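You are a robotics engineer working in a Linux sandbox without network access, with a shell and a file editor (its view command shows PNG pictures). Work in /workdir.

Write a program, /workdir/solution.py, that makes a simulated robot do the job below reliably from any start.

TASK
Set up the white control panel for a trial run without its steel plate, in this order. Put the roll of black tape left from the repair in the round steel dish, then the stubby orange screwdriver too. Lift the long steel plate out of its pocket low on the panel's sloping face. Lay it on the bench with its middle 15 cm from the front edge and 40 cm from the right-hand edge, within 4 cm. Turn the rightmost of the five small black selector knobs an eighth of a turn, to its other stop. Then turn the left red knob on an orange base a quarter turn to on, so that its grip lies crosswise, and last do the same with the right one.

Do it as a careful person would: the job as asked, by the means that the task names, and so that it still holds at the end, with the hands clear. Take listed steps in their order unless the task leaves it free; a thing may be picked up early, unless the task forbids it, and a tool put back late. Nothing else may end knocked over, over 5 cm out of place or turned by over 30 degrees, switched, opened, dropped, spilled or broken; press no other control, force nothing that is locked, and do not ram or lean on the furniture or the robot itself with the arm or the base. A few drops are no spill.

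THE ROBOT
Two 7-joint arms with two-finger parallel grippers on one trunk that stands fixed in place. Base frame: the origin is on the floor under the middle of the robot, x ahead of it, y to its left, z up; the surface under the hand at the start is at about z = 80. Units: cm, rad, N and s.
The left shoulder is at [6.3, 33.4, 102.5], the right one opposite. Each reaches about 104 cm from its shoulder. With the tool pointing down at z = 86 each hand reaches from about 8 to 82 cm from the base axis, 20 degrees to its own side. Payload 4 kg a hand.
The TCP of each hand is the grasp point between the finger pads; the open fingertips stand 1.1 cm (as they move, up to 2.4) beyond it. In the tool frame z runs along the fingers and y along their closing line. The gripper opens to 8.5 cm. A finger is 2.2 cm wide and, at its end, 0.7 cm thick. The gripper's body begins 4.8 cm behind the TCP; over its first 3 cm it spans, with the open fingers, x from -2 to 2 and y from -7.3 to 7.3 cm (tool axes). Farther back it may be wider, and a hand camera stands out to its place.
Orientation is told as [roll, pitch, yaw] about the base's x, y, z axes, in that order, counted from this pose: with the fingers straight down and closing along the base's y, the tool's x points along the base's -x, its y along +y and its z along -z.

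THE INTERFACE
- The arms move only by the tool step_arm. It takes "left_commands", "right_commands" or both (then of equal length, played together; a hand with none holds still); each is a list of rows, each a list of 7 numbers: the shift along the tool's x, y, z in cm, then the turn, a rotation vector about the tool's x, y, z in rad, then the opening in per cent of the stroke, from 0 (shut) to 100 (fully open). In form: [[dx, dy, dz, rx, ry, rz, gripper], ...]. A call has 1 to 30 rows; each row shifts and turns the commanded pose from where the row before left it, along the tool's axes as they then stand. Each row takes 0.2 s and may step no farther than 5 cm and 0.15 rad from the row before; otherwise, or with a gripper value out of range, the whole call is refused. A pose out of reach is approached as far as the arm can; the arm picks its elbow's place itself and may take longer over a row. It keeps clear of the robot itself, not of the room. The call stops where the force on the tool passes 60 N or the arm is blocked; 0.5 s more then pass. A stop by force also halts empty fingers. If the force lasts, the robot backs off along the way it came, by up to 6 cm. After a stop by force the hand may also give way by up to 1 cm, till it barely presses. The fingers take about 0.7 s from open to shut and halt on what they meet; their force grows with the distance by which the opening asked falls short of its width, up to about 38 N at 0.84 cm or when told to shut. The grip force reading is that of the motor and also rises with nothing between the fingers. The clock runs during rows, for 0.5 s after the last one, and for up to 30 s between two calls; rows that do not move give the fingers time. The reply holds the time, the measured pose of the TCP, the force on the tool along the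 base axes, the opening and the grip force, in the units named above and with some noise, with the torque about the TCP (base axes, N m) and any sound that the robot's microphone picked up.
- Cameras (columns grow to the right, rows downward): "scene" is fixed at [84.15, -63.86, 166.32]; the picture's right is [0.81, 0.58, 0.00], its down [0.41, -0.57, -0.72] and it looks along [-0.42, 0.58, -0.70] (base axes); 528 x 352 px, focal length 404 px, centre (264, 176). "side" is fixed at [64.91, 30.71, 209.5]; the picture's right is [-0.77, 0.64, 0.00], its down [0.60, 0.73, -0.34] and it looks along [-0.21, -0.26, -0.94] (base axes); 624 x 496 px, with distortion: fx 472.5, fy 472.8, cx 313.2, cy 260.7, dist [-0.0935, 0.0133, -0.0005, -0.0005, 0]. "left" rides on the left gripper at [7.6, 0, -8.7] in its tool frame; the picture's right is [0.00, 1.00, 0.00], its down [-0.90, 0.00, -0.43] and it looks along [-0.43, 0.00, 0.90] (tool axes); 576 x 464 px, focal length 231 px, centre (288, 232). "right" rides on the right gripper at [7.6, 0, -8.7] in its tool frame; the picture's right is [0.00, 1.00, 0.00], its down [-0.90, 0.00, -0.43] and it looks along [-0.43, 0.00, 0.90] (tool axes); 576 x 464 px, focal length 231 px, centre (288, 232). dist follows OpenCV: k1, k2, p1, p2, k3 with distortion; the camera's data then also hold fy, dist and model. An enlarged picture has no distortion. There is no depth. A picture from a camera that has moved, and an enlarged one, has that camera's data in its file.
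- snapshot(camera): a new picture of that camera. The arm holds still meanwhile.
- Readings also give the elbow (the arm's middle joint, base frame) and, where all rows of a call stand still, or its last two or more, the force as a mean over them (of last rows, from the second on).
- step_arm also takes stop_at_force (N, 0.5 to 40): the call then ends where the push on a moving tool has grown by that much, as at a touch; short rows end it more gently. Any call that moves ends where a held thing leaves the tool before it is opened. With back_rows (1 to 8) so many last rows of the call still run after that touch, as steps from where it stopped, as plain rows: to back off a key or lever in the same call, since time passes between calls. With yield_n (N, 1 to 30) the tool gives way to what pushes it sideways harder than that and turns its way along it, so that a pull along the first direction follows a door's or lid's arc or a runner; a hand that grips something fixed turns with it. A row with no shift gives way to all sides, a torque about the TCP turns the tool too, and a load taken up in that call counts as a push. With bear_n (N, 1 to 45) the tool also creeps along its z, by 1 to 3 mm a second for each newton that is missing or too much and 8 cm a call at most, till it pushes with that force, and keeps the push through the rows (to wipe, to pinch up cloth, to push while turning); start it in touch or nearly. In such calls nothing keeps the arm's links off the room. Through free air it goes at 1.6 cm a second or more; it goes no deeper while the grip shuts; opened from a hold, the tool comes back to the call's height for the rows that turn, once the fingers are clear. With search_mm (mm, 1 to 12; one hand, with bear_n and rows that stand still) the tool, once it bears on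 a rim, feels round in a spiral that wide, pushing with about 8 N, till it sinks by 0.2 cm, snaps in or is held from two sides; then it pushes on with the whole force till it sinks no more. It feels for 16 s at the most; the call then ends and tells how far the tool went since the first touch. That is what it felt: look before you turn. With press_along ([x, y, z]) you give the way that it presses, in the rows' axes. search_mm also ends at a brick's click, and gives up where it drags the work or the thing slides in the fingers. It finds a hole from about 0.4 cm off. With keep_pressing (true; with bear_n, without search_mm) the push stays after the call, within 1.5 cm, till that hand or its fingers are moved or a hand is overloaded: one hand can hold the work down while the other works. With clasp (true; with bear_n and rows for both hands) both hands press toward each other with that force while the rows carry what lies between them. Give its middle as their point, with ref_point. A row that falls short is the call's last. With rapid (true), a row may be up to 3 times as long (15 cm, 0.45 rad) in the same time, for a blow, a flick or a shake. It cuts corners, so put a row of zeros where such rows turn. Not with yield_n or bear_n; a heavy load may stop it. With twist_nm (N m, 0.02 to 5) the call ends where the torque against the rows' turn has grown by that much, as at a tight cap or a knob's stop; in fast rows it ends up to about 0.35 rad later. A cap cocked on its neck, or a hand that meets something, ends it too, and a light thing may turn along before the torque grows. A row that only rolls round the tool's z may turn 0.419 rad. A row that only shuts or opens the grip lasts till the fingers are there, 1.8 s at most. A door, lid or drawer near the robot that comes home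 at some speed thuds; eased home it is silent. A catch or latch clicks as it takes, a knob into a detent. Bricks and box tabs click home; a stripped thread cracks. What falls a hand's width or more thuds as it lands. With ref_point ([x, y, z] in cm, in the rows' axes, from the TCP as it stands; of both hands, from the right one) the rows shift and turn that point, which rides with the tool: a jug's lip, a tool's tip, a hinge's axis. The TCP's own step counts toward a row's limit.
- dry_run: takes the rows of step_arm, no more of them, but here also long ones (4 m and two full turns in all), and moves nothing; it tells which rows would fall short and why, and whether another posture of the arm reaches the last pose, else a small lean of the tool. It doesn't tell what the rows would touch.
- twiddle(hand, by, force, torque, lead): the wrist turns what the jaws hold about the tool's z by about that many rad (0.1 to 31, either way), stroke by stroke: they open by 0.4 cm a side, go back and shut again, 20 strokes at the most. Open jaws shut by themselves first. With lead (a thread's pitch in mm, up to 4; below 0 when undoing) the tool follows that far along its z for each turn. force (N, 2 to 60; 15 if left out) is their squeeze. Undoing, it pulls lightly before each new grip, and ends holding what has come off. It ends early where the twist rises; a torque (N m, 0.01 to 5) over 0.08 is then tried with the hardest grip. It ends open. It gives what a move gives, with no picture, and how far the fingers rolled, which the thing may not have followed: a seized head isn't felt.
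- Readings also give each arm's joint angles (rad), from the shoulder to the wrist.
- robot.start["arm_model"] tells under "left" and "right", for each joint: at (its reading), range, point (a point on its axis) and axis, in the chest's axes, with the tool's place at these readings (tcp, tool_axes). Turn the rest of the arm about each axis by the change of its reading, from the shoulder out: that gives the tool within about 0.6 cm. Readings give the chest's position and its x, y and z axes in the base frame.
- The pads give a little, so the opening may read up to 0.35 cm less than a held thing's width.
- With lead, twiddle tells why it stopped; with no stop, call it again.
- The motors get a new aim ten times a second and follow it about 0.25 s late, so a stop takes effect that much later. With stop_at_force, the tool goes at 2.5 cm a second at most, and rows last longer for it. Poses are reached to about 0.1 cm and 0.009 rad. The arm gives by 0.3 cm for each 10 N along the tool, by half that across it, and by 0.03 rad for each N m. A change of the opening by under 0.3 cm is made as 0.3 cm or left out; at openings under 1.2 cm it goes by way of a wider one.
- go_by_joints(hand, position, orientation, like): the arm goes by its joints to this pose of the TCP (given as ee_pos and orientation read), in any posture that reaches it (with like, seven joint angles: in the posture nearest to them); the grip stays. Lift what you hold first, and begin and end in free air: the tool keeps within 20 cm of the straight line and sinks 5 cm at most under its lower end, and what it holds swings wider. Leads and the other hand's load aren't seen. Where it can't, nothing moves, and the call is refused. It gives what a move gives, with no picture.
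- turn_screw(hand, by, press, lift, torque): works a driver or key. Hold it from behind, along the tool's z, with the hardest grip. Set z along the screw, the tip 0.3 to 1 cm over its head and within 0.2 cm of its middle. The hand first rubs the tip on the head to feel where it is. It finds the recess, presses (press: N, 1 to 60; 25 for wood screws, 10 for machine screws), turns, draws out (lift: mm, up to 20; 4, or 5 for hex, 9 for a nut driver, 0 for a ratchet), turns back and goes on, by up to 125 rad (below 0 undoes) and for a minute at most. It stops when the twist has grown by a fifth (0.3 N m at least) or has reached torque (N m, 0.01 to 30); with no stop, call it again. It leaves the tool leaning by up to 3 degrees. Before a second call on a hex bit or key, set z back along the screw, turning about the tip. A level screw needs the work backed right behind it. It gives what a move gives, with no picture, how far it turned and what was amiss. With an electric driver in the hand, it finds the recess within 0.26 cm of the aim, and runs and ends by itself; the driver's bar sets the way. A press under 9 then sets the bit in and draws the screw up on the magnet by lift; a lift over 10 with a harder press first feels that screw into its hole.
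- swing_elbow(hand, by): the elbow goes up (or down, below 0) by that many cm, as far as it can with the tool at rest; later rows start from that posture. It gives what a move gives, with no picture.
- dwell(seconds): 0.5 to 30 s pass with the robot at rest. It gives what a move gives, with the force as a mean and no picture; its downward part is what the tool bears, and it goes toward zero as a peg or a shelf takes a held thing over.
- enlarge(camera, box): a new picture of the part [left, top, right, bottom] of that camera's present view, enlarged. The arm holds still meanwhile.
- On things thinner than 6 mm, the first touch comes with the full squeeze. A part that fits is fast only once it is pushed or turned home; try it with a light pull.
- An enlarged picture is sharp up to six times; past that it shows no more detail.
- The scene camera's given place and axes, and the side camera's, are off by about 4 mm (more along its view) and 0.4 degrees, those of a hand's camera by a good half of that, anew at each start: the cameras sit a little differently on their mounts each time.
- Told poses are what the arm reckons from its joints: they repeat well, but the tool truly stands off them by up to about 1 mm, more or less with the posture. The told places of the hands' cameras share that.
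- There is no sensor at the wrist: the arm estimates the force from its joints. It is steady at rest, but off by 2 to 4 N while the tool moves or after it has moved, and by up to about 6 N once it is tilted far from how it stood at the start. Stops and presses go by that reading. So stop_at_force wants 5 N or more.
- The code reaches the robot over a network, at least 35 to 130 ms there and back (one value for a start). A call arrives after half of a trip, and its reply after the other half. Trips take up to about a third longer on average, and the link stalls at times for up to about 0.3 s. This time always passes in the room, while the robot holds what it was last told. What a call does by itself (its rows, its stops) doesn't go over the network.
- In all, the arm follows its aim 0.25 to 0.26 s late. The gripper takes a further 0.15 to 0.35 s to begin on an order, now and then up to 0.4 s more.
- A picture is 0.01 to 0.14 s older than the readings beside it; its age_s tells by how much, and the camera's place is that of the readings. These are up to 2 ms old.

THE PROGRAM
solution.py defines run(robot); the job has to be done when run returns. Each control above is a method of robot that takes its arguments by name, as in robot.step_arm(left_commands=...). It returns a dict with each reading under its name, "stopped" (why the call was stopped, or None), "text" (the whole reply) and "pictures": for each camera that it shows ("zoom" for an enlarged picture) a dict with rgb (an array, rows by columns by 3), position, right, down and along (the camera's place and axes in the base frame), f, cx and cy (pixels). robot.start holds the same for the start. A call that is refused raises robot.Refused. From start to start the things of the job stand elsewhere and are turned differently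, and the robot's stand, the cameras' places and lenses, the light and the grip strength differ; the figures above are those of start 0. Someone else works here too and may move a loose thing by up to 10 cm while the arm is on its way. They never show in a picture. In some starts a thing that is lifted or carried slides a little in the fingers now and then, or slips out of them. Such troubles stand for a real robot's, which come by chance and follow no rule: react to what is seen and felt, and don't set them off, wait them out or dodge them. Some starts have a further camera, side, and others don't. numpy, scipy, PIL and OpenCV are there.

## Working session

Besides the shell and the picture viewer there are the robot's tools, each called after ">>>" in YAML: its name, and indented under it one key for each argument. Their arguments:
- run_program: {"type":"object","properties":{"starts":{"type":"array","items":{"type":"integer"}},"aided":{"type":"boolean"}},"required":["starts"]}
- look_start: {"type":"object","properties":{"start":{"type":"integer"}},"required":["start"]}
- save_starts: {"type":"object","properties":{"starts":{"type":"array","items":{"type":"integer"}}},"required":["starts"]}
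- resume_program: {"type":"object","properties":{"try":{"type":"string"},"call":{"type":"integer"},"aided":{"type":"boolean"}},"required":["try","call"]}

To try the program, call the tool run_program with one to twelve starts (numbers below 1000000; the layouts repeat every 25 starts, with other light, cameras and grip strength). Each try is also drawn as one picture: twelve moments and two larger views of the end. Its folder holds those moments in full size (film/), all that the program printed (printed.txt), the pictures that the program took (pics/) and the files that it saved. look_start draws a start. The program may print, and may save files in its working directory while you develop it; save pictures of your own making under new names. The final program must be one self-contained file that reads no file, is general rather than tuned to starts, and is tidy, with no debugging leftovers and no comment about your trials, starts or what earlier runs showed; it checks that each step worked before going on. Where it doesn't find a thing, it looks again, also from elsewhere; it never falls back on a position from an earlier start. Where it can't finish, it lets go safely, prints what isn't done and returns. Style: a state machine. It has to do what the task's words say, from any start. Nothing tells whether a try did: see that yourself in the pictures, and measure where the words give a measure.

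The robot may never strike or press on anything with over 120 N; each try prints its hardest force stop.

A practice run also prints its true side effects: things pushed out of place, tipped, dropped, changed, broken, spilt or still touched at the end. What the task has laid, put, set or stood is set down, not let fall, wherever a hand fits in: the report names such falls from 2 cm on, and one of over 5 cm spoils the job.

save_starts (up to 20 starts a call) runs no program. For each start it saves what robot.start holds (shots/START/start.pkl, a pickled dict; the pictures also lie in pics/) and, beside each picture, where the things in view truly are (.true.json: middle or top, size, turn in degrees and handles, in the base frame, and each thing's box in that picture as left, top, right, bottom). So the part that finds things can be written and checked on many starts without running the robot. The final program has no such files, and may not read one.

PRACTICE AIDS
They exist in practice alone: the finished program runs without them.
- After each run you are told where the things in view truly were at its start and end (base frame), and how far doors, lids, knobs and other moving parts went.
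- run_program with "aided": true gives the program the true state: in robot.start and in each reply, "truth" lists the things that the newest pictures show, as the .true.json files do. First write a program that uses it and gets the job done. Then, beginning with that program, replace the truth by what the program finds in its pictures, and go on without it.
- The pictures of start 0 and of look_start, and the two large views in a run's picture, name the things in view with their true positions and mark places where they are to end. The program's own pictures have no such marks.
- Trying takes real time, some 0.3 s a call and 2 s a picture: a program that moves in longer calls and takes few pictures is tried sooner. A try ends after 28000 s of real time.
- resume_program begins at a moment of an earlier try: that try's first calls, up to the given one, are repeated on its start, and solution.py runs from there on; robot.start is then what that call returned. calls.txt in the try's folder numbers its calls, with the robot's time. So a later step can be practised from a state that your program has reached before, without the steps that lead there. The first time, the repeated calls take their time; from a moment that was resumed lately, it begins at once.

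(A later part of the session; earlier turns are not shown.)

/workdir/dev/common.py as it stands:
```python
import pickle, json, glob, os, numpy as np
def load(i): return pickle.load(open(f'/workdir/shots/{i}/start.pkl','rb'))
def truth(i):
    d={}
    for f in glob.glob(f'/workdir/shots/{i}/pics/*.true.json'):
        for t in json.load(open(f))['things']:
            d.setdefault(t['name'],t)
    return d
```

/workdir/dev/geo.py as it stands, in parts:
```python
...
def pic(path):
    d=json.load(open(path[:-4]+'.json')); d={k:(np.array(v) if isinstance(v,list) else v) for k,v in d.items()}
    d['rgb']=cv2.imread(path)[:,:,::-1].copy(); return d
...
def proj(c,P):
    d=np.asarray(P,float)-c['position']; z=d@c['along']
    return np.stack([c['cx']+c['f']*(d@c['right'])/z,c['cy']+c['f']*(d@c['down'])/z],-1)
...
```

View /tmp/m1.png

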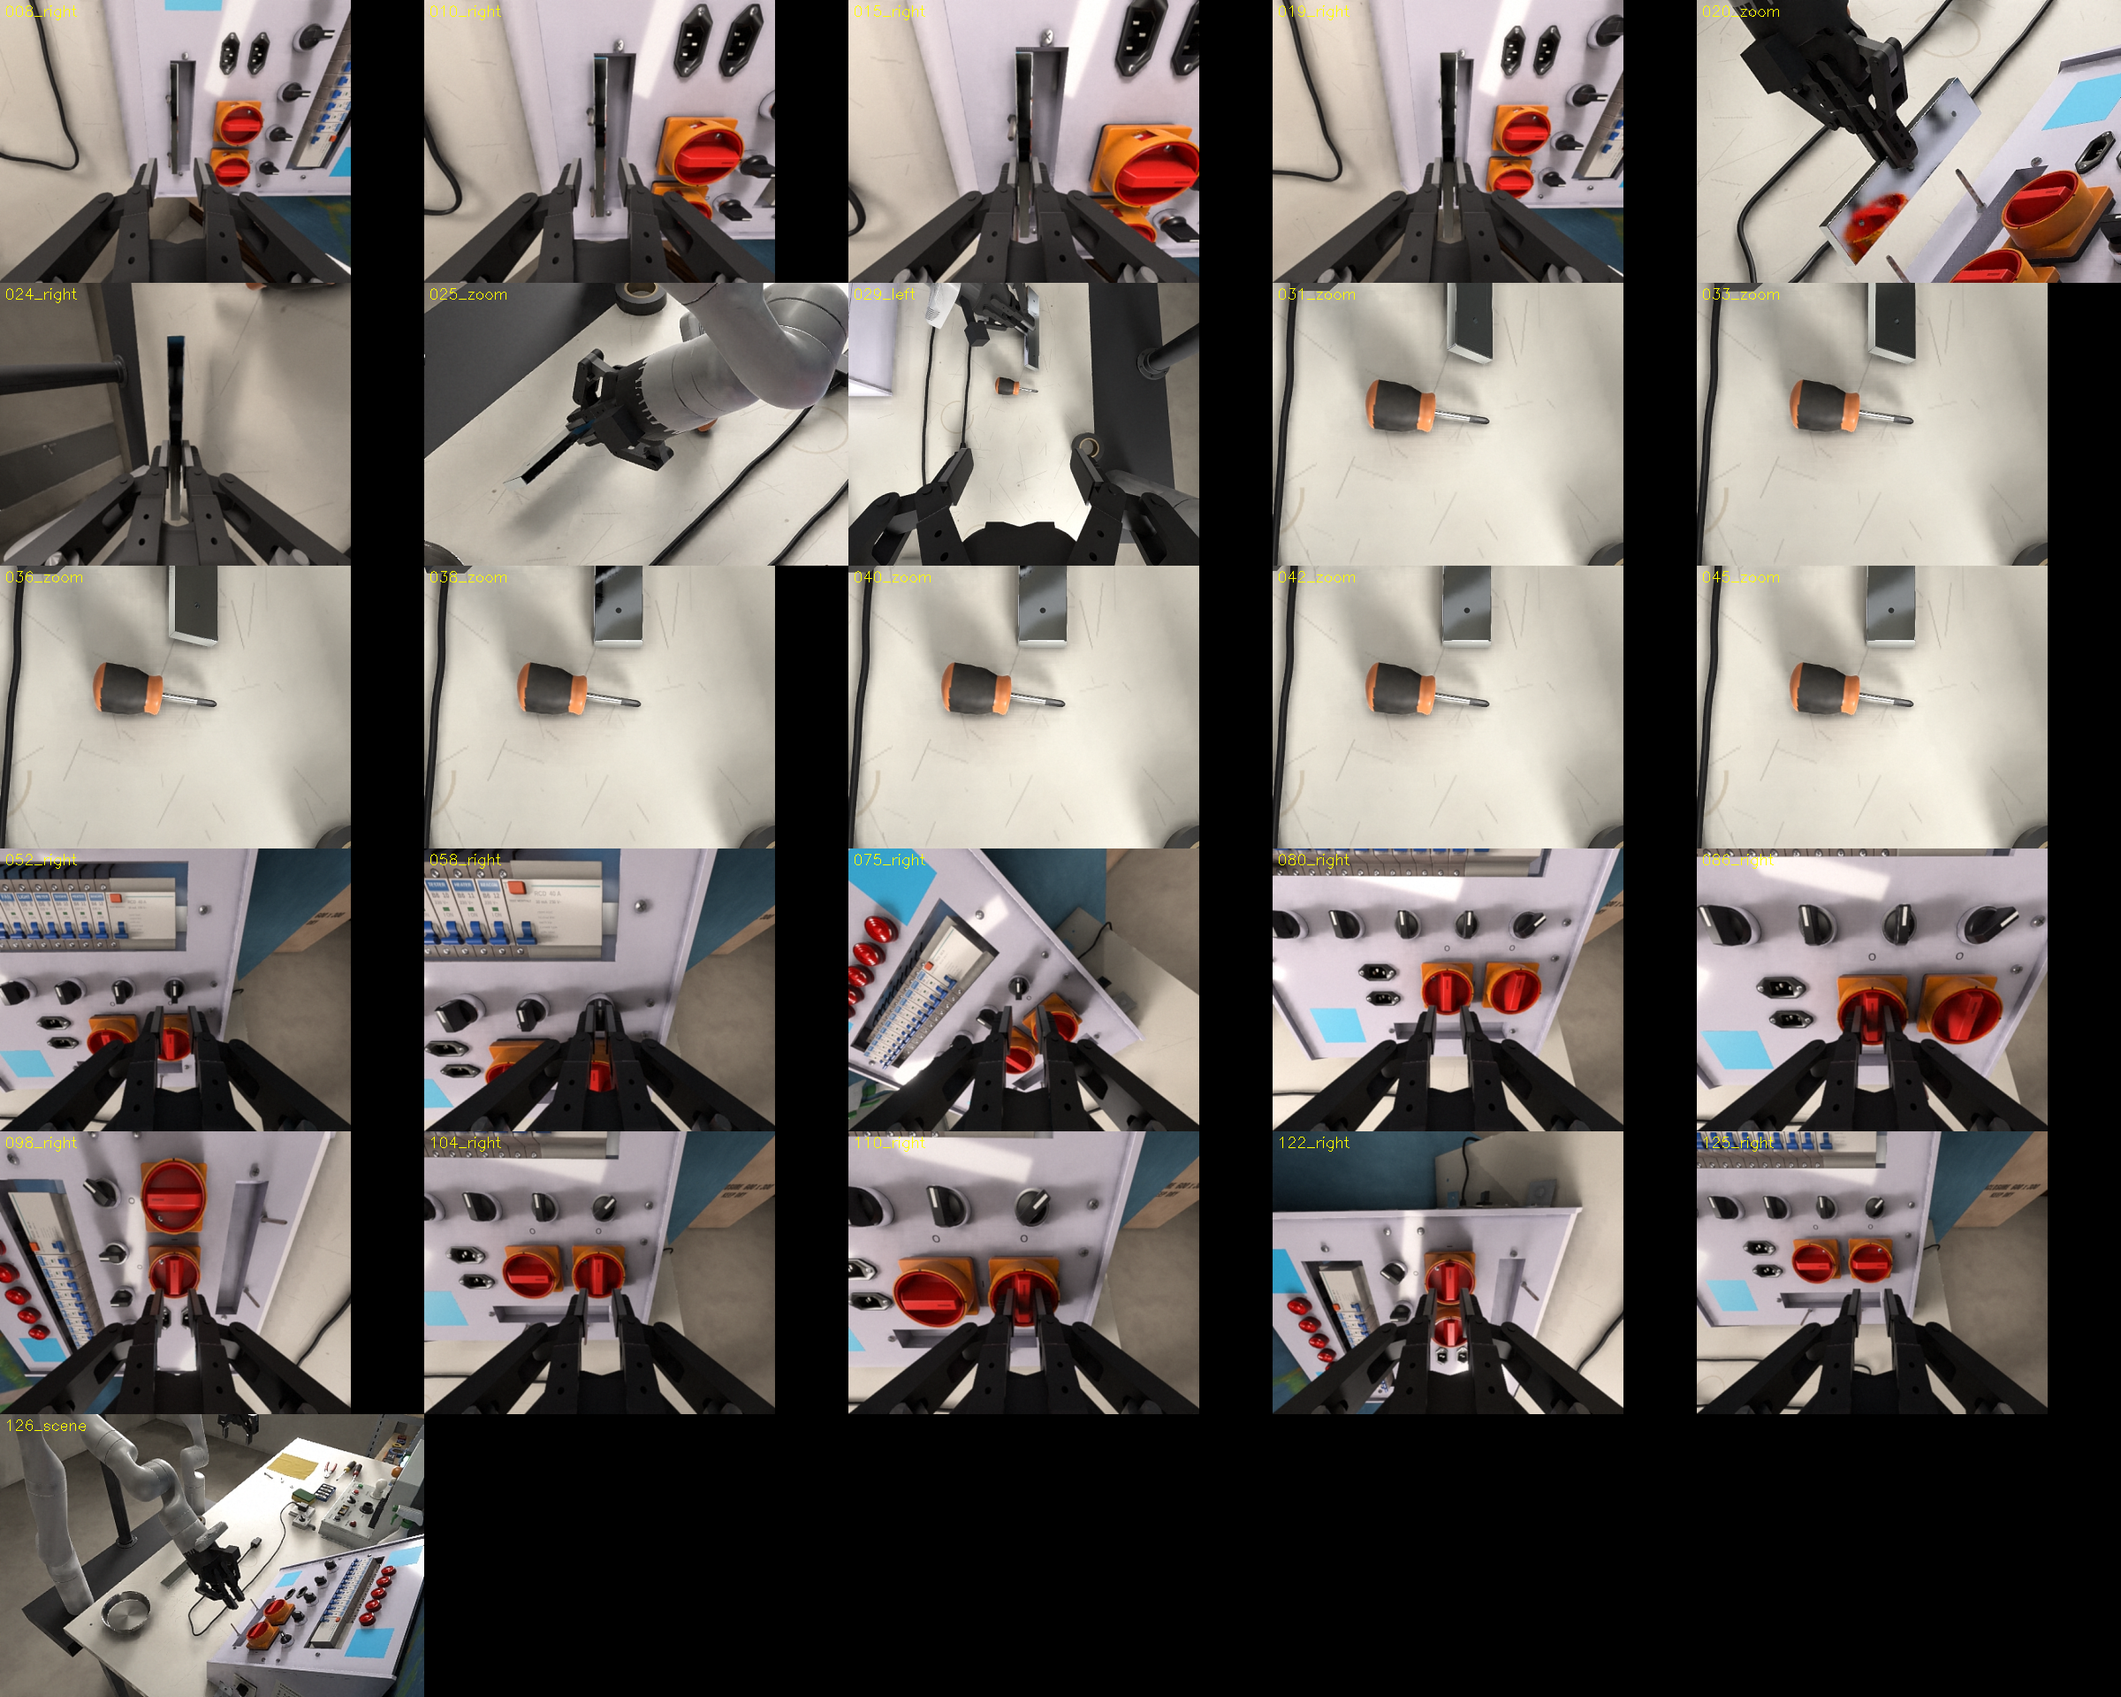

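```bash
cd /workdir/dev; cat > p_head.py <<'E'
"""Set up the control panel for a trial run without its steel plate.

A state machine: survey the bench, put the tape and the screwdriver in the dish,
lay the plate on the bench, turn the selector and the two isolators, check it all.
Everything is found with the hand cameras. Lengths are in cm, angles in rad.
"""
import itertools

import cv2
import numpy as np
from scipy.optimize import least_squares, minimize
from scipy.spatial.transform import Rotation

X, Y, Z = np.eye(3)
BENCH_Z = 80.0

# Sizes of the things on the bench.
TAPE_RADIUS, TAPE_HEIGHT = 3.1, 1.9
TAPE_CORE = (1.65, 2.05)
DISH_RADIUS, DISH_FLOOR_RADIUS, DISH_HEIGHT, DISH_FLOOR = 7.35, 6.6, 4.2, 0.15
# The screwdriver is measured from its grip point towards the butt of its handle.
DRIVER_AXIS_HEIGHT, DRIVER_TIP = 1.68, -7.3
DRIVER_PROFILE = np.array([[-3.0, 1.25], [-2.4, 1.38], [-1.7, 1.32], [-0.5, 1.62],
                           [1.2, 1.72], [1.9, 1.55], [2.35, 0.9], [2.5, 0.0]])
DRIVER_RUBBER = (-1.7, 1.7)
PLATE_LENGTH, PLATE_WIDTH, PLATE_THICKNESS = 18.0, 3.8, 1.1
E
cat > p_vision.py <<'E'


# ---------------------------------------------------------------- geometry

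def turn(axis, angle):
    return Rotation.from_rotvec(np.asarray(axis, float) * angle).as_matrix()


def unit(vector):
    return vector / max(np.linalg.norm(vector), 1e-9)


def heading(angle):
    return np.array([np.cos(angle), np.sin(angle), 0.0])


def bearing(vector):
    return np.arctan2(vector[1], vector[0])


def wrap(angle, period=2 * np.pi):
    return (angle + period / 2) % period - period / 2


def at_height(point, height):
    """The point moved to this height above the bench."""
    return np.array([point[0], point[1], BENCH_Z + height])


def apart(a, b):
    """Horizontal distance."""
    return float(np.hypot(a[0] - b[0], a[1] - b[1]))


def patch(centre, axis_a, axis_b, span_a, span_b, pitch=0.3):
    """Points that fill a rectangle, given by its spans along two axes."""
    a, b = (np.linspace(low, high, int(np.ceil((high - low) / pitch)) + 1) for low, high in (span_a, span_b))
    return (centre + a[:, None, None] * axis_a + b[None, :, None] * axis_b).reshape(-1, 3)


# ------------------------------------------------------------------ vision

def blur(image, sigma):
    return cv2.GaussianBlur(image, (0, 0), sigma)


def correlate(image, kernel):
    return cv2.filter2D(image, -1, kernel.astype(np.float32), borderType=cv2.BORDER_CONSTANT)


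def sample(image, pixels):
    """The image's values at these (column, row) places."""
    flat = np.asarray(pixels, np.float32).reshape(-1, 2)
    count, width = len(flat), 1024
    grid = np.pad(flat, ((0, -count % width), (0, 0))).reshape(-1, width, 2)
    values = cv2.remap(image, grid, None, cv2.INTER_LINEAR, borderMode=cv2.BORDER_REPLICATE)
    return values.reshape(-1, *image.shape[2:])[:count].reshape(np.shape(pixels)[:-1] + image.shape[2:])


def ramp(values, low, high):
    return np.clip((values - low) / (high - low), 0, 1).astype(np.float32)


class View:
    """A hand camera's picture, white-balanced, with the part that the gripper leaves free."""

    def __init__(self, picture, gap):
        self.position = np.array(picture["position"], float)
        self.axes = Rotation.from_matrix(
            np.column_stack([picture["right"], picture["down"], picture["along"]])).as_matrix()
        self.focal = picture["f"]
        self.centre = np.array([picture["cx"], picture["cy"]]) - 0.5
        rgb = np.asarray(picture["rgb"], np.float32)
        rows, columns = np.indices(rgb.shape[:2])
        across, down = (columns - self.centre[0]) / self.focal, (rows - self.centre[1]) / self.focal
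        between = (np.abs(across) < 0.037 * gap - 0.03) & (down < 0.6) & (gap > 8)
        beside = (np.abs(across) > 0.2 + 0.035 * gap) & (down < 0.2)
        self.free = ((down < 0.06) | between | beside).astype(np.float32)
        self.free[[0, -1]] = self.free[:, [0, -1]] = 0
        pixels = rgb[self.free > 0][::7]
        level = pixels.sum(axis=1)
        low, high = np.percentile(level, [65, 90])
        self.rgb = rgb / np.maximum(np.median(pixels[(level >= low) & (level <= high)], axis=0), 1)
        self.gray = self.rgb.mean(axis=2)

    def project(self, points):
        local = (np.asarray(points) - self.position) @ self.axes
        return self.centre + self.focal * local[..., :2] / np.maximum(local[..., 2:], 1e-2)

    def ray(self, pixel):
        return unit(self.axes @ np.append((np.asarray(pixel) - self.centre) / self.focal, 1.0))

    def hit(self, pixel, origin, normal):
        ray = self.ray(pixel)
        return self.position + ray * ((origin - self.position) @ normal) / (ray @ normal)

    def sees(self, points):
        return sample(self.free, self.project(points)) > 0.99

    def orange(self):
        """From 0 to 1, how orange each pixel is."""
        red, green, blue = np.moveaxis(blur(self.rgb, 0.6) + 0.03, 2, 0)
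        return (ramp((red - blue) / red, 0.3, 0.5) * ramp(green / red, 0.25, 0.36)
                * ramp((red - green) / red, 0.14, 0.26) * ramp(red, 0.18, 0.32))

    def red(self):
        """From 0 to 1, how red each pixel is."""
        red, green, blue = np.moveaxis(blur(self.rgb, 0.6) + 0.02, 2, 0)
        return ramp(1 - green / red, 0.56, 0.7) * ramp(1 - blue / red, 0.35, 0.5)


class Map:
    """A view laid out true to scale on a plane: columns along its first axis, rows along its second."""

    def __init__(self, view, centre, reach, pitch, axes=(X, Y)):
        self.centre, self.pitch, self.axes = np.asarray(centre, float), pitch, np.array(axes)
        self.middle = int(reach / pitch)
        steps = np.arange(-self.middle, self.middle + 1) * pitch
        self.offsets = np.stack(np.meshgrid(steps, steps), axis=-1)
        self.points = self.centre + self.offsets @ self.axes
        self.pixels = view.project(self.points)
        self.free = (sample(view.free, self.pixels) > 0.99).astype(np.float32)
        self.gray = self.draw(view.gray)

    def draw(self, image):
        return sample(image, self.pixels)

    def cells(self, points):
        return (np.asarray(points) - self.centre) @ self.axes.T / self.pitch + self.middle

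    def stencil(self, reach):
        """Offsets along both axes of the cells of a kernel."""
        half = int(np.ceil(reach / self.pitch))
        return np.meshgrid(*[np.arange(-half, half + 1) * self.pitch] * 2)

    def mean(self, image, kernel):
        """The mean under the kernel, of what is in sight, at every cell."""
        return correlate(image * self.free, kernel) / np.maximum(correlate(self.free, kernel), 1e-3)

    def seen(self, kernel):
        return correlate(self.free, kernel) / kernel.sum()

    def edges(self):
        """Edge directions as doubled angles, of a length near 1 wherever an edge is plain."""
        smooth = blur(np.log(self.gray + 0.15), 0.9)
        dx, dy = (cv2.Sobel(smooth, cv2.CV_32F, *order, scale=1 / 8) for order in ((1, 0), (0, 1)))
        weight = cv2.erode(self.free, np.ones((5, 5))) / (dx * dx + dy * dy + 0.035 ** 2)
        return (dx * dx - dy * dy) * weight, 2 * dx * dy * weight

    def peak(self, score):
        """The best place of a score, to a fraction of a cell, and the score there."""
        row, column = np.unravel_index(np.argmax(score), score.shape)
        rows, columns = slice(max(row - 2, 0), row + 3), slice(max(column - 2, 0), column + 3)
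        best = float(score[row, column])
        weight = np.maximum(score[rows, columns] - best + 0.12 * abs(best) + 1e-6, 0)
        return np.tensordot(weight, self.points[rows, columns], 2) / weight.sum(), best


class Bench:
    """The bench's front right corner and the directions of its edges."""

    def __init__(self, corner, yaw):
        self.corner, self.yaw = corner, yaw
        self.back, self.left = heading(yaw), heading(yaw + np.pi / 2)

    def point(self, from_front, from_right):
        return self.corner + from_front * self.back + from_right * self.left

    def holds(self, points, margin=0.0):
        """Whether points lie over the work area, at least this far in from the edges."""
        back, left = (points - self.corner) @ self.back, (points - self.corner) @ self.left
        return (back > margin) & (back < 46) & (left > margin) & (left < 88)


def find_bench(view):
    """The corner where a bright top steps down to darker things, in front and on the right."""
    def corner_at(yaw, centre, reach, pitch):
        plan = Map(view, centre, reach, pitch, (heading(yaw), heading(yaw + np.pi / 2)))
        back, left = plan.stencil(36)
        steps = []
        for over, along in ((back, left), (left, back)):
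            inside, outside = ((sign * over > 0) & (sign * over < 2.1) & (along > 0) for sign in (1, -1))
            step = plan.mean(plan.gray, inside) - plan.mean(plan.gray, outside)
            steps.append(np.maximum(step, 0) * (np.minimum(plan.seen(inside), plan.seen(outside)) > 0.35))
        bright = plan.mean(plan.gray, (back > 0) & (left > 0) & (back < 24))
        return (*plan.peak(np.sqrt(steps[0] * steps[1]) * ramp(bright, 0.5, 0.8) * plan.free), yaw)

    start = at_height(view.position + 10 * X - 5 * Y, 0)
    corner, _, yaw = max((corner_at(a, start, 60, 1.0) for a in np.radians(np.arange(-24, 25, 3))),
                         key=lambda found: found[1])
    corner, score, yaw = max((corner_at(yaw + a, corner, 42, 0.4) for a in np.radians(np.arange(-2, 2.1, 0.5))),
                             key=lambda found: found[1])
    return Bench(corner, yaw) if score > 0.15 else None


class Sighting:
    """Where a thing lies; yaw is the direction of its length."""

    def __init__(self, place, score, yaw=0.0):
        self.place, self.score, self.yaw = place, score, yaw


def find_tape(view, bench, near, reach):
    """A thin pale ring, the core, inside an evenly black one."""
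    plan = Map(view, at_height(near, TAPE_HEIGHT), reach + 4, 0.15)
    a, b = plan.stencil(3.2)
    radius = np.hypot(a, b)
    core = (radius > TAPE_CORE[0]) & (radius < TAPE_CORE[1])
    black = (radius > TAPE_CORE[1] + 0.3) & (radius < TAPE_RADIUS - 0.25)
    contrasts = []
    for sector in range(6):
        part = np.abs(wrap(np.arctan2(b, a) - sector * np.pi / 3)) < np.pi / 6
        pale, dark = plan.mean(plan.gray, core & part), plan.mean(plan.gray, black & part)
        contrasts.append((pale - dark) / (pale + dark + 0.05) * ramp(-dark, -0.6, -0.45))
    score = (np.min(contrasts, axis=0) + np.mean(contrasts, axis=0)) / 2
    place, best = plan.peak(score * (plan.seen(black) > 0.85) * bench.holds(plan.points, -1))
    return Sighting(at_height(place, 0), best) if best > 0.14 else None


def find_dish(view, bench, near, reach):
    """A circle of the rim's size at the rim's height."""
    plan = Map(view, at_height(near, DISH_HEIGHT), reach + 9, 0.15)
    a, b = plan.stencil(8)
    rim = np.exp(-((np.hypot(a, b) - DISH_RADIUS + 0.05) / 0.15) ** 2)
    doubled = 2 * np.arctan2(b, a)
    cosine, sine = plan.edges()
    fit = (correlate(cosine, rim * np.cos(doubled)) + correlate(sine, rim * np.sin(doubled))) / rim.sum()
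    seen = plan.seen(rim)
    place, best = plan.peak(fit / np.maximum(seen, 0.6) * (seen > 0.35) * bench.holds(plan.points, 1))
    return Sighting(at_height(place, 0), best) if best > 0.33 else None


def find_driver(view, bench, near, reach):
    """A handle with an orange collar and butt and black rubber between them, and its shaft."""
    orange = view.orange()
    black = ramp(-view.gray, -0.5, -0.3) * (1 - orange)
    plain = ramp(view.gray, 0.35, 0.6) * (1 - orange)
    shaft = ramp(cv2.morphologyEx(view.gray, cv2.MORPH_BLACKHAT, np.ones((13, 13))), 0.03, 0.3)
    stations = np.arange(-2.9, 2.45, 0.25)
    radii = np.interp(stations, *DRIVER_PROFILE.T)
    rubber = (stations > DRIVER_RUBBER[0]) & (stations < DRIVER_RUBBER[1])

    def fit(poses):
        """How well the picture matches the screwdriver at each (x, y, yaw)."""
        grip = np.column_stack([poses[:, :2], np.full(len(poses), BENCH_Z + DRIVER_AXIS_HEIGHT)])
        axis = np.column_stack([np.cos(poses[:, 2]), np.sin(poses[:, 2]), np.zeros(len(poses))])
        side = np.cross(axis, view.position - grip)
        side /= np.linalg.norm(side, axis=1, keepdims=True)
        facing = np.cross(side, axis)

        def read(image, along, spokes, roll):
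            outward = (np.cos(roll)[:, None] * facing[:, None] + np.sin(roll)[:, None] * side[:, None])
            points = ((grip[:, None] + along[:, None] * axis[:, None])[:, :, None]
                      + spokes[:, None, None] * outward[:, None])
            return sample(image * view.free, view.project(points)).mean(axis=(1, 2))

        face, flanks = np.radians([-55, -25, 0, 25, 55]), np.radians([-90, 90])
        collar, butt = stations < DRIVER_RUBBER[0], stations > DRIVER_RUBBER[1]
        steel = np.linspace(DRIVER_TIP + 0.2, -4.0, 8)
        body = np.sqrt(read(black, stations[rubber], radii[rubber], face)
                       * (0.75 * read(orange, stations[collar], radii[collar], face)
                          + 0.25 * read(orange, stations[butt], radii[butt], face)))
        return body * (0.6 + 0.15 * read(plain, stations, radii + 0.4, flanks)
                       + 0.25 * read(shaft, steel, 0 * steel, face[:1]))

    plan = Map(view, at_height(near, 2.5), reach + 3, 0.25)
    spots = blur(plan.draw(orange) * plan.free, 2.5) * bench.holds(plan.points, -1)
    steps = np.arange(-3.2, 3.3, 0.8)
    grid = np.array(list(itertools.product(steps, steps, np.radians(np.arange(0, 360, 20)))))
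    best = None
    for _ in range(3):
        spot, strength = plan.peak(spots)
        if strength < 0.15:
            break
        spots = spots * (np.linalg.norm(plan.points - spot, axis=-1) > 3)
        poses = grid + [spot[0], spot[1], 0]
        scores = fit(poses)
        butt_first = np.cos(poses[:, 2] - poses[np.argmax(scores), 2]) > 0
        for half in (butt_first, ~butt_first):
            pose = poses[np.argmax(scores * half)]
            result = minimize(lambda p: -fit(p[None])[0], pose, method="Nelder-Mead", options=dict(
                initial_simplex=np.vstack([pose, pose + np.diag([0.4, 0.4, 0.15])]), xatol=0.01, fatol=1e-3))
            if best is None or -result.fun > best.score:
                best = Sighting(at_height(result.x, 0), -result.fun, wrap(result.x[2]))
    return best if best is not None and best.score > 0.4 else None
E
cat > t_vis.py <<'E'
import time,sys
from common import *
exec(open('p_head.py').read()+open('p_vision.py').read())
ids=[int(a) for a in sys.argv[1:]] or range(25)
for i in ids:
    s=load(i);t=truth(i)
    top=t['bench front strip']['top']
    t0=time.time()
    v=View(s['pictures']['right'],8.5); b=find_bench(v); t1=time.time()
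    out=f'{i:2d} bench {np.round(b.corner[:2]-[top[0]-13,top[1]-56],1)} {np.degrees(b.yaw):4.1f} {t1-t0:.1f}s' if b else f'{i} NO BENCH'
    print(out,end='')
    for cam in ('right','left'):
        v=View(s['pictures'][cam],8.5); print(' |',cam[0],end='')
        for n,f in (('insulating tape',find_tape),('steel parts dish',find_dish),('stubby screwdriver',find_driver)):
            r=f(v,b,b.point(20,42),45)
            c=np.array(t[n]['centre'])
            if n[2]=='u': c=np.array(t[n]['handles'][0])
            if r is None: print(f' {n.split()[-1][:4]} None',end=''); continue
            e=(r.place-c)[:2]
            print(f' {n.split()[-1][:4]} {e[0]:.1f},{e[1]:.1f} s{r.score:.2f}',end='')
            if n[2]=='u': print(f' y{np.degrees(wrap(r.yaw-np.radians(t[n]["yaw"]+180))):.0f}',end='')
    print(f' {time.time()-t1:.1f}s')
E
python3 t_vis.py
```

```text
 0 bench [ 0.5 -0.4]  0.5 4.0s | r tape None dish 0.5,-0.3 s0.79 scre 0.2,-0.8 s0.49 y4 | l tape 0.5,-0.2 s0.27 dish 0.3,-0.3 s0.65 scre -0.1,-0.1 s0.58 y2 7.9s
 1 bench [-0.1  0. ]  0.5 4.0s | r tape -0.3,0.2 s0.32 dish 0.1,0.1 s0.78 scre -0.7,0.3 s0.50 y6 | l tape -0.0,-0.2 s0.32 dish 0.1,-0.3 s0.70 scre -0.4,-0.1 s0.63 y0 8.1s
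 2 bench [-0.2 -0.2] -0.5 4.1s | r tape -0.0,-0.6 s0.25 dish 0.0,-0.4 s0.81 scre -0.4,-0.5 s0.48 y3 | l tape -0.1,-0.0 s0.31 dish -0.2,-0.3 s0.65 scre -0.5,0.2 s0.59 y2 7.7s
 3 bench [0.1 0.2] -0.5 4.0s | r tape 0.2,0.0 s0.29 dish 0.4,-0.1 s0.72 scre 0.2,0.1 s0.48 y-0 | l tape -0.3,0.2 s0.28 dish -0.3,-0.1 s0.66 scre -0.2,0.7 s0.65 y1 7.6s
 4 bench [48.2 12.5]  0.5 3.9s | r tape None dish None scre None | l tape None dish None scre None 7.1s
 5 bench [-0.2  0.1]  0.0 4.0s | r tape -0.0,0.2 s0.34 dish 0.2,-0.1 s0.74 scre -0.0,-0.6 s0.59 y-1 | l tape 0.2,0.1 s0.32 dish 0.3,0.1 s0.69 scre 0.3,0.0 s0.56 y-2 7.8s
 6 bench [-0.3  0.4] -0.5 4.0s | r tape 0.1,0.1 s0.38 dish 0.2,0.1 s0.83 scre -0.0,0.2 s0.48 y-1 | l tape -0.2,-0.0 s0.35 dish -0.2,0.0 s0.67 scre -0.1,0.5 s0.60 y0 8.0s
 7 bench [ 0.3 -0. ]  0.5 4.1s | r tape 0.0,0.2 s0.20 dish 0.3,0.1 s0.80 scre 0.2,0.0 s0.70 y-5 | l tape 0.3,-0.1 s0.26 dish 0.3,0.2 s0.71 scre 0.0,-0.1 s0.60 y-2 8.2s
 8 bench [ 0.3 -0.1]  0.0 5.0s | r tape 0.1,-1.0 s0.25 dish 0.3,-0.3 s0.78 scre -0.3,-0.9 s0.59 y2 | l tape 0.2,0.0 s0.27 dish 0.6,-0.3 s0.71 scre 0.0,-0.2 s0.53 y-0 8.4s
 9 bench [0.3 0.1]  0.5 4.1s | r tape 0.1,-0.4 s0.24 dish 0.2,-0.1 s0.83 scre -0.3,-0.9 s0.63 y-1 | l tape 0.4,-0.5 s0.31 dish 0.2,0.2 s0.79 scre -0.3,-0.5 s0.56 y0 7.9s
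10 bench [37.6 12.5] -2.0 4.0s | r tape None dish 64.3,18.7 s0.34 scre 52.9,-7.7 s0.74 y-151 | l tape None dish None scre None 7.5s
11 bench [0.5 0.2]  0.0 4.0s | r tape 0.4,-0.2 s0.26 dish 0.6,-0.1 s0.80 scre -0.2,-0.2 s0.60 y4 | l tape -0.2,-0.3 s0.32 dish -0.2,-0.1 s0.71 scre -0.5,-0.2 s0.56 y-1 7.8s
12 bench [ 0.3 -0. ]  1.0 4.0s | r tape 0.0,0.1 s0.20 dish 0.2,0.0 s0.81 scre 0.2,-0.1 s0.57 y-2 | l tape 0.1,-0.1 s0.27 dish 0.2,0.1 s0.70 scre -0.1,0.1 s0.49 y-1 7.5s
13 bench [-0.4 -0.1]  0.0 4.0s | r tape -0.3,-0.1 s0.34 dish -0.0,-0.0 s0.75 scre -0.2,-0.4 s0.61 y-1 | l tape -0.1,-0.3 s0.36 dish -0.4,-0.8 s0.53 scre -0.2,-0.4 s0.52 y-1 7.5s
14 bench [0.5 0. ]  0.0 3.9s | r tape 0.6,-0.3 s0.26 dish 0.6,-0.0 s0.79 scre 0.3,-0.5 s0.54 y1 | l tape 0.1,-0.1 s0.29 dish 0.2,-0.2 s0.66 scre 0.1,-0.1 s0.54 y-3 7.5s
15 bench [-0.2 -0.2]  0.0 3.9s | r tape -0.1,-0.2 s0.31 dish 0.0,-0.2 s0.83 scre 0.0,-0.6 s0.64 y-6 | l tape 0.2,0.1 s0.25 dish -0.1,0.4 s0.75 scre 0.0,0.3 s0.58 y-2 7.4s
16 bench [-0.1  0. ] -1.0 3.9s | r tape 0.2,-0.7 s0.33 dish 0.5,-0.3 s0.73 scre 0.1,-0.6 s0.48 y-2 | l tape 0.2,-0.6 s0.26 dish 0.3,-0.3 s0.75 scre 0.4,-0.2 s0.57 y-0 7.6s
17 bench [ 0.3 -0.2] -0.5 3.9s | r tape 0.5,-0.7 s0.25 dish 0.4,-0.4 s0.82 scre 0.2,-0.7 s0.51 y4 | l tape 0.2,-0.0 s0.25 dish 0.2,0.4 s0.64 scre -0.1,0.0 s0.54 y0 7.7s
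18 bench [-0.3  0.2] -0.5 4.0s | r tape 0.3,-0.1 s0.16 dish 0.0,-0.2 s0.80 scre -0.4,-0.7 s0.62 y2 | l tape 0.1,-0.1 s0.34 dish -0.1,-0.1 s0.68 scre 0.0,-0.3 s0.47 y-2 7.9s
19 bench [67.1 13.1] -7.0 4.0s | r tape None dish None scre None | l tape None dish 66.6,14.8 s0.44 scre 58.0,-14.5 s0.62 y101 8.8s
20 bench [ 0.3 -0.1]  0.0 4.0s | r tape 0.2,-0.6 s0.23 dish 0.3,-0.3 s0.80 scre -0.4,-1.0 s0.64 y2 | l tape 0.2,-0.3 s0.26 dish 0.3,-0.1 s0.65 scre -0.4,-0.5 s0.52 y-3 8.0s
21 bench [37.7 13. ] -2.0 4.0s | r tape None dish None scre None | l tape None dish None scre None 7.3s
22 bench [0.1 0.4]  0.0 4.0s | r tape 0.0,0.1 s0.22 dish 0.3,0.2 s0.75 scre -0.4,0.0 s0.50 y2 | l tape -0.1,-0.0 s0.31 dish -0.0,0.1 s0.69 scre -0.7,0.2 s0.50 y-3 7.9s
23 bench [-0.2  0.4]  0.0 4.1s | r tape -0.4,0.4 s0.25 dish 0.0,0.4 s0.79 scre -0.8,0.1 s0.68 y5 | l tape 0.1,0.2 s0.29 dish 0.2,-0.3 s0.67 scre -0.3,-0.1 s0.60 y2 7.9s
24 bench [37.3 12.5] -2.0 4.1s | r tape None dish None scre None | l tape None dish None scre None 7.2s
```

```bash
cd /workdir/dev; cat >> p_head.py <<'E'

# The panel, as (up, left) on its face from midway between the two red knobs, and heights over the face.
PANEL_SLOPE = np.radians(44)
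LEFT_ISOLATOR, RIGHT_ISOLATOR = (0.0, 4.15), (0.0, -4.15)
SELECTORS = [(7.5, -4.75 + 6.7 * i) for i in range(5)]
POCKET = (-9.88, 3.35)
CUP_RADIUS, CUP_HEIGHT, BAR_HEIGHT, SELECTOR_HEIGHT, PLATE_PROUD = 2.8, 3.35, 3.75, 2.85, 1.85
POINTER = (0.4, 1.45)

# Where the plate is to lie: from the front edge and from the right-hand edge.
PLATE_GOAL, PLATE_TOLERANCE = (15.0, 40.0), 4.0

# The hand.
STROKE = 8.5
TOOL_DOWN = np.diag([-1.0, 1.0, -1.0])
E
python3 - <<'E'
s=open('p_vision.py').read()
a=s.index('def find_bench'); b=s.index('class Sighting')
s=s[:a]+'''def find_bench(view):
    """The corner where a bright top steps down to darker things, in front and on the right."""
    def corner_at(yaw, centre, reach, pitch):
        plan = Map(view, centre, reach, pitch, (heading(yaw), heading(yaw + np.pi / 2)))
        band, steps = 2.0, []
        for order, length in ((1, 48), (-1, 32)):
            inside, seen_in = plan.box_mean(plan.gray, *((0, band), (0, length))[::order])
            outside, seen_out = plan.box_mean(plan.gray, *((-band, 0), (0, length))[::order])
            steps.append(np.maximum(inside - outside, 0) * (np.minimum(seen_in, seen_out) > 0.35))
        top = plan.box_mean(plan.gray, (0, 24), (0, 40))[0]
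        before = plan.box_mean(plan.gray, (-14, 0), (0, 48))[0]
        score = np.sqrt(steps[0] * steps[1]) * ramp(top, 0.5, 0.8) * ramp(top - before, 0.15, 0.45)
        return (*plan.peak(score * plan.free), yaw)

    start = at_height(view.position + 10 * X - 5 * Y, 0)
    corner, _, yaw = max((corner_at(a, start, 70, 1.0) for a in np.radians(np.arange(-24, 25, 3))),
                         key=lambda found: found[1])
    corner, score, yaw = max((corner_at(yaw + a, corner, 52, 0.4) for a in np.radians(np.arange(-2, 2.1, 0.5))),
                             key=lambda found: found[1])
    return Bench(corner, yaw) if score > 0.15 else None


'''+s[b:]
s=s.replace('''    def edges(self):''','''    def box_mean(self, image, span_a, span_b):
        """At every cell, the mean over the rectangle at these offsets, and how much of it is in sight."""
        (a0, a1), (b0, b1) = (np.round(np.array(span) / self.pitch).astype(int) for span in (span_a, span_b))
        size = (max(a1 - a0, 1), max(b1 - b0, 1))
        shift = np.float32([[1, 0, -a0], [0, 1, -b0]])
        total, seen = (cv2.warpAffine(cv2.blur(layer, size, anchor=(0, 0), borderType=cv2.BORDER_CONSTANT),
                                      shift, image.shape[::-1]) for layer in (image * self.free, self.free))
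        return total / np.maximum(seen, 1e-3), seen

    def edges(self):''')
s=s.replace("black = ramp(-view.gray, -0.5, -0.3) * (1 - orange)","black = ramp(-view.rgb.max(axis=2), -0.55, -0.35) * (1 - view.red())")
s=s.replace('''    def __init__(self, picture, gap):
        self.position = np.array(picture["position"], float)
        self.axes = Rotation.from_matrix(
            np.column_stack([picture["right"], picture["down"], picture["along"]])).as_matrix()
''','''    def __init__(self, picture, gap, mount=(0,) * 6):
        self.told = (np.array(picture["position"], float), Rotation.from_matrix(
            np.column_stack([picture["right"], picture["down"], picture["along"]])).as_matrix())
        self.remount(mount)
''')
s=s.replace('''    def project(self, points):''','''    def remount(self, mount):
        """Correct the camera's told place by a shift and a turn in its own axes."""
        position, axes = self.told
        self.position, self.axes = position + axes @ mount[:3], axes @ turn(mount[3:], 1)

    def project(self, points):''')
s+='''

def outline_fit(plan, width):
    """At every cell, how plainly the plate's outline shows there, lying along the map's first axis."""
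    along, half, line = plan.edges()[0], PLATE_LENGTH / 2, max(plan.pitch, 0.12)
    fits = []
    for sign in (-1, 1):
        side, seen = plan.box_mean(-along, (-half, half), sign * width / 2 + np.array([-line, line]))
        fits.append(np.maximum(side, 0) * (seen > 0.6))
    ends = sum(np.maximum(plan.box_mean(along, sign * half + np.array([-line, line]),
                                        (-0.4 * width, 0.4 * width))[0], 0) for sign in (-1, 1))
    return np.sqrt(fits[0] * fits[1]) * (0.6 + 0.2 * ends)


def find_plate(view, bench, near, reach, height=PLATE_THICKNESS, width=PLATE_WIDTH):
    """The outline of the plate's upper face on the bench."""
    def best_at(yaw, centre, reach, pitch):
        plan = Map(view, at_height(centre, height), reach + 10, pitch, (heading(yaw), heading(yaw + np.pi / 2)))
        place, score = plan.peak(outline_fit(plan, width) * bench.holds(plan.points, 1))
        return Sighting(at_height(place, 0), score, yaw)

    def score(sighting):
        return sighting.score

    rough = max((best_at(a, near, reach, 0.3) for a in np.radians(np.arange(0, 180, 4))), key=score)
    fine = max((best_at(rough.yaw + a, rough.place, 2, 0.12) for a in np.radians(np.arange(-3, 3.1, 1))), key=score)
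    return fine if fine.score > 0.45 else None


class Panel:
    """The panel's sloping face; its axes are up the slope, to the left and out of the face."""

    def __init__(self, origin, yaw):
        self.origin, self.yaw = origin, yaw
        self.axes = turn(Z, yaw) @ turn(Y, -PANEL_SLOPE)
        self.up, self.left, self.out = self.axes.T

    def point(self, spot, height):
        return self.origin + self.axes @ (*spot, height)

    def tool(self, roll):
        """The tool square to the face, rolled clockwise from where it closes crosswise with its camera below."""
        return self.axes @ TOOL_DOWN @ turn(Z, roll)

    def map(self, view, centre, reach, pitch, angle=0.0):
        """A map parallel to the face, whose first axis is turned clockwise by this angle from up the slope."""
        return Map(view, centre, reach, pitch, (self.axes @ turn(Z, -angle)).T[:2])


def find_panel(view, yaw):
    """A first fix of the panel from its two red knobs in orange collars, side by side."""
    red = cv2.morphologyEx((view.red() * view.free > 0.5).astype(np.uint8), cv2.MORPH_CLOSE, np.ones((3, 3)))
    orange, knobs = view.orange(), []
    for contour in cv2.findContours(red, cv2.RETR_EXTERNAL, cv2.CHAIN_APPROX_NONE)[0]:
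        hull = cv2.convexHull(contour)
        moments = cv2.moments(hull)
        if moments["m00"] < 150:
            continue
        inner = cv2.fillConvexPoly(np.zeros_like(red), hull, 1)
        collar = cv2.dilate(inner, np.ones((7, 7))) > inner
        if orange[collar].mean() > 0.25:
            knobs.append((np.array([moments["m10"], moments["m01"]]) / moments["m00"], hull[:, 0]))
    level, spacing = Panel(np.zeros(3), yaw), LEFT_ISOLATOR[1] - RIGHT_ISOLATOR[1]
    fixes = []
    for pair in itertools.permutations(knobs, 2):
        rays = np.column_stack([view.ray(pair[0][0]), -view.ray(pair[1][0])])
        depths = np.linalg.lstsq(rays, spacing * level.left, rcond=None)[0]
        if depths.min() < 10:
            continue
        middle = view.position + rays @ (depths * [0.5, -0.5])
        misfit = np.linalg.norm(rays @ depths - spacing * level.left)
        for pixel, hull in pair:
            spokes = [view.hit(p, middle, level.out) - view.hit(pixel, middle, level.out) for p in hull]
            misfit += abs(np.median(np.linalg.norm(spokes, axis=1)) - CUP_RADIUS)
        fixes.append((misfit, middle - CUP_HEIGHT * level.out))
    misfit, origin = min(fixes, key=lambda fix: fix[0], default=(np.inf, None))
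    return Panel(origin, yaw) if misfit < 1.5 else None


def find_isolator(view, panel, spot):
    """A red knob's middle, from the rim of its cup, and the direction of its grip (up to a half turn)."""
    plan = panel.map(view, panel.point(spot, CUP_HEIGHT), 5.5, 0.06)
    red = plan.draw(view.red())
    radius = np.hypot(*plan.stencil(CUP_RADIUS + 0.6))
    score = plan.mean(red, radius < CUP_RADIUS) - plan.mean(red, (radius > CUP_RADIUS) & (radius < CUP_RADIUS + 0.5))
    middle, best = plan.peak(score * (np.linalg.norm(plan.offsets, axis=-1) < 2))
    if best < 0.4:
        return None
    angles = np.linspace(0, 2 * np.pi, 72, endpoint=False)
    spokes, radii = np.column_stack([np.cos(angles), np.sin(angles)]), np.linspace(-0.5, 0.5, 41) + CUP_RADIUS
    cells = plan.cells(middle + radii[None, :, None] * (spokes @ plan.axes)[:, None])
    fall = -np.diff(sample(blur(red, 1.2), cells), axis=1)
    weight = np.maximum(fall, 0) ** 2 + 1e-9
    reach = weight @ (radii[1:] + radii[:-1]) / 2 / weight.sum(axis=1)
    good = (sample(plan.free, cells).min(axis=1) > 0.99) & (np.maximum(fall, 0).sum(axis=1) > 0.4)
    if good.sum() < 45:
        return None
    circle = least_squares(lambda c: (spokes @ c[:2] + c[2] - reach)[good], [0, 0, CUP_RADIUS],
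                           loss="cauchy", f_scale=0.04).x
    middle = middle + circle[:2] @ plan.axes
    grip = panel.map(view, middle + (BAR_HEIGHT - CUP_HEIGHT) * panel.out, 2.0, 0.05)
    shade = blur(grip.draw(view.rgb[..., 0] + view.rgb[..., 1]), 1.5)
    dy, dx = np.gradient(shade)
    normal = np.sum((dx + 1j * dy) ** 2 * (np.linalg.norm(grip.offsets, axis=-1) < 1.4) * grip.free)
    return Sighting(middle, best, wrap(np.pi / 4 - np.angle(normal) / 2, np.pi) + np.pi / 4)


def find_selector(view, panel, spot):
    """A selector's middle and direction, from the white pointer on its black grip."""
    def best_at(angle):
        plan = panel.map(view, panel.point(spot, SELECTOR_HEIGHT), 2.6, 0.04, angle)
        shade = np.log(plan.gray + 0.1)

        def mean(span_a, span_b):
            return plan.box_mean(shade, span_a, span_b)[0]

        pointer, seen = plan.box_mean(shade, POINTER, (-0.08, 0.08))
        flanks = np.maximum(mean(POINTER, (0.2, 0.36)), mean(POINTER, (-0.36, -0.2)))
        tail = mean((-0.6, POINTER[0] - 0.05), (-0.12, 0.12))
        score = np.sqrt(np.maximum(pointer - flanks, 0) * np.maximum(pointer - tail, 0))
        return Sighting(*plan.peak(score * (seen > 0.99) * (np.linalg.norm(plan.offsets, axis=-1) < 0.9)), angle)

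    def score(sighting):
        return sighting.score

    rough = max(map(best_at, np.radians(np.arange(-18, 64, 9))), key=score)
    fine = max(map(best_at, rough.yaw + np.radians(np.arange(-6, 6.1, 1.5))), key=score)
    return fine if fine.score > 0.45 else None


def find_pocketed_plate(view, panel):
    """The outline of the plate's edge, where it stands out of its pocket."""
    plan = panel.map(view, panel.point(POCKET, PLATE_PROUD), 11.5, 0.08, np.pi / 2)
    near = (np.abs(plan.offsets) < (1.0, 1.0)).all(axis=-1)
    place, best = plan.peak(outline_fit(plan, PLATE_THICKNESS) * near)
    return Sighting(place, best) if best > 0.3 else None


def panel_marks(view, panel):
    """The knobs that this view shows, each as its place on the panel and its pixel."""
    wanted = ([(find_isolator, spot, CUP_HEIGHT) for spot in (LEFT_ISOLATOR, RIGHT_ISOLATOR)]
              + [(find_selector, spot, SELECTOR_HEIGHT) for spot in SELECTORS[:3]])
    found = [(spot, height, finder(view, panel, spot)) for finder, spot, height in wanted]
    return [(view, spot, height, view.project(seen.place)) for spot, height, seen in found if seen]


def fit_panel(panel, yaw, marks):
    """Fit the panel's place and the camera's seat on the hand to the marks of all views.

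    Returns the panel, the camera's correction and the typical miss in cm.
    """
    def misses(guess):
        face, errors = Panel(guess[:3], guess[3]), []
        for view, spot, height, pixel in marks:
            view.remount(guess[4:])
            point = face.point(spot, height)
            errors.append(face.axes.T[:2] @ (view.hit(pixel, point, face.out) - point))
        return np.ravel(errors)

    spreads = np.array([0.02] + [0.2] * 3 + [0.004] * 3)
    start = np.array([*panel.origin, yaw, 0, 0, 0, 0, 0, 0])
    best = least_squares(lambda guess: np.append(misses(guess) / 0.05, (guess - start)[3:] / spreads),
                         start, loss="soft_l1", f_scale=2.0, x_scale=np.append([0.2] * 3, spreads)).x
    return Panel(best[:3], best[3]), best[4:], float(np.percentile(np.abs(misses(best)), 75))
'''
open('p_vision.py','w').write(s)
E
python3 t_vis.py 4 10 19 21 24 0
cat > t_pan.py <<'E'
import time,sys,glob
from geo import pic
exec(open('p_head.py').read()+open('p_vision.py').read())
P='../runs/003_start0/pics/'
v=View(pic(P+'005_right.png'),8.5); p=find_panel(v,0); print(p.origin, p.axes.T@p.origin)
marks=[]
for f,g in [(P+'005_right',8.5),(P+'011_right',8.5),(P+'014_right',8.5),(P+'012_zoom',8.5)]+[('../runs/005_start0/pics/'+n+'_right',2.2) for n in('008','052','075','080','098','104','122','125')]:
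    v=View(pic(f+'.png'),g); t0=time.time(); print(f[-9:],end=' ')
    for fn,s,h in [(find_isolator,LEFT_ISOLATOR,CUP_HEIGHT),(find_isolator,RIGHT_ISOLATOR,CUP_HEIGHT)]+[(find_selector,s,SELECTOR_HEIGHT) for s in SELECTORS[:3]]:
        r=fn(v,p,s)
        print('None' if r is None else f'[{np.round(p.axes.T@(r.place-p.point(s,h)),2)[:2]} s{r.score:.2f} a{np.degrees(r.yaw):.0f}]',end=' ')
    r=find_pocketed_plate(v,p); print('plate',r and (np.round(p.axes.T@(r.place-p.point(POCKET,0)),2),round(r.score,2)), f'{time.time()-t0:.1f}s')
    if '003' in f: marks+=panel_marks(v,p)
t0=time.time(); q,m,e=fit_panel(p,0,marks); print(q.axes.T@q.origin,q.yaw,m,e,time.time()-t0)
E
python3 t_pan.py
```

```text
 4 bench [0.2 0.2] -0.5 0.4s | r tape 0.2,-0.4 s0.27 dish 0.3,-0.2 s0.79 scre -0.4,-0.7 s0.63 y1 | l tape -0.2,-0.2 s0.38 dish 0.2,-0.3 s0.63 scre -0.3,-0.1 s0.49 y-4 7.8s
10 bench [0.5 0.1]  0.5 0.3s | r tape 0.1,-0.0 s0.32 dish 0.2,0.1 s0.75 scre -0.4,-0.3 s0.63 y3 | l tape -0.1,0.4 s0.30 dish -0.2,0.7 s0.59 scre -0.4,0.2 s0.63 y-3 7.4s
19 bench [0.4 0.3]  0.5 0.3s | r tape 0.1,0.2 s0.22 dish 0.3,0.1 s0.71 scre 0.2,-0.1 s0.66 y-2 | l tape -0.1,0.1 s0.29 dish -0.0,0.2 s0.61 scre -0.1,-0.0 s0.57 y-2 7.3s
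21 bench [-0.1  0.2] -0.5 0.3s | r tape 0.1,-0.3 s0.25 dish 0.1,-0.3 s0.78 scre 0.1,-0.6 s0.50 y-1 | l tape -0.1,0.0 s0.36 dish 0.1,0.0 s0.70 scre 0.2,0.3 s0.54 y2 7.3s
24 bench [-0.4 26.6] -0.5 0.3s | r tape -0.1,-0.2 s0.33 dish 26.2,10.4 s0.36 scre -0.5,0.1 s0.68 y171 | l tape -0.3,0.3 s0.33 dish 26.3,73.1 s0.54 scre -0.6,0.5 s0.52 y2 7.4s
 0 bench [ 0.6 -0.1]  0.0 0.3s | r tape None dish 0.5,-0.3 s0.79 scre 0.2,-0.9 s0.52 y3 | l tape 0.5,-0.2 s0.28 dish 0.3,-0.3 s0.65 scre -0.2,-0.2 s0.60 y1 7.5s
[ 70.61677819 -18.2857141   99.0281883 ] [119.58821903 -18.2857141   22.18038113]
005_right [[ 0.05 -0.06] s0.51 a1] [[ 0.14 -0.01] s0.79 a-1] [[-0.31  0.26] s0.89 a16] [[-0.24 -0.06] s0.87 a2] [[-0.3  -0.22] s0.72 a-3] plate (array([ 0.34, -0.31,  1.85]), 0.57) 0.6s
011_right [[ 0.11 -0.03] s0.71 a-1] [[0.17 0.08] s0.73 a-0] None [[-0.25 -0.01] s1.14 a0] [[-0.24 -0.13] s0.90 a-2] plate None 0.5s
014_right [[ 0.28 -0.14] s0.81 a0] [[ 0.24 -0.06] s0.75 a-0] [[-0.2  -0.05] s1.34 a0] [[-0.19 -0.2 ] s0.73 a-2] [[-0.22 -0.31] s0.93 a2] plate None 0.4s
/012_zoom [[ 0.09 -0.01] s0.68 a-1] None None [[-0.24  0.02] s1.36 a2] [[-0.26 -0.11] s1.06 a0] plate None 0.4s
008_right [[-0.36 -0.13] s0.83 a-1] None None [[-0.79 -0.04] s1.07 a3] [[-0.79 -0.18] s1.29 a2] plate (array([-0.1 , -0.01,  1.85]), 0.62) 0.4s
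052_right None None [[-0.55  0.03] s1.50 a3] [[-0.52 -0.07] s1.30 a2] [[-0.56 -0.13] s0.85 a0] plate None 0.4s
075_right None None [[-0.3   0.33] s1.34 a48] None None plate None 0.4s
080_right None [[-0.12  0.16] s0.81 a-1] [[-0.51  0.39] s1.51 a45] [[-0.6 -0. ] s1.26 a-2] [[-0.6  -0.09] s1.10 a-2] plate None 0.4s
098_right None [[-0.04  0.24] s0.69 a-0] [[-0.32  0.42] s1.20 a45] [[-0.4   0.18] s0.85 a0] None plate None 0.4s
104_right [[-0.2  -0.06] s0.78 a90] None [[-0.5   0.21] s1.31 a44] [[-0.56 -0.03] s1.11 a2] [[-0.53 -0.07] s0.88 a0] plate None 0.4s
122_right None None [[-0.29  0.28] s0.79 a46] None None plate None 0.4s
125_right [[-0.25 -0.04] s0.83 a90] [[-0.22  0.01] s0.75 a90] [[-0.54  0.24] s1.27 a45] [[-0.64 -0.03] s1.06 a0] [[-0.61 -0.01] s0.95 a3] plate None 0.4s
[119.58180593 -19.0150021   21.82012738] 0.010711105699110957 [-0.00615227  0.00065808  0.01011085 -0.00147883  0.00347083  0.0012386 ] 0.09534843504720632 0.06634783744812012
```

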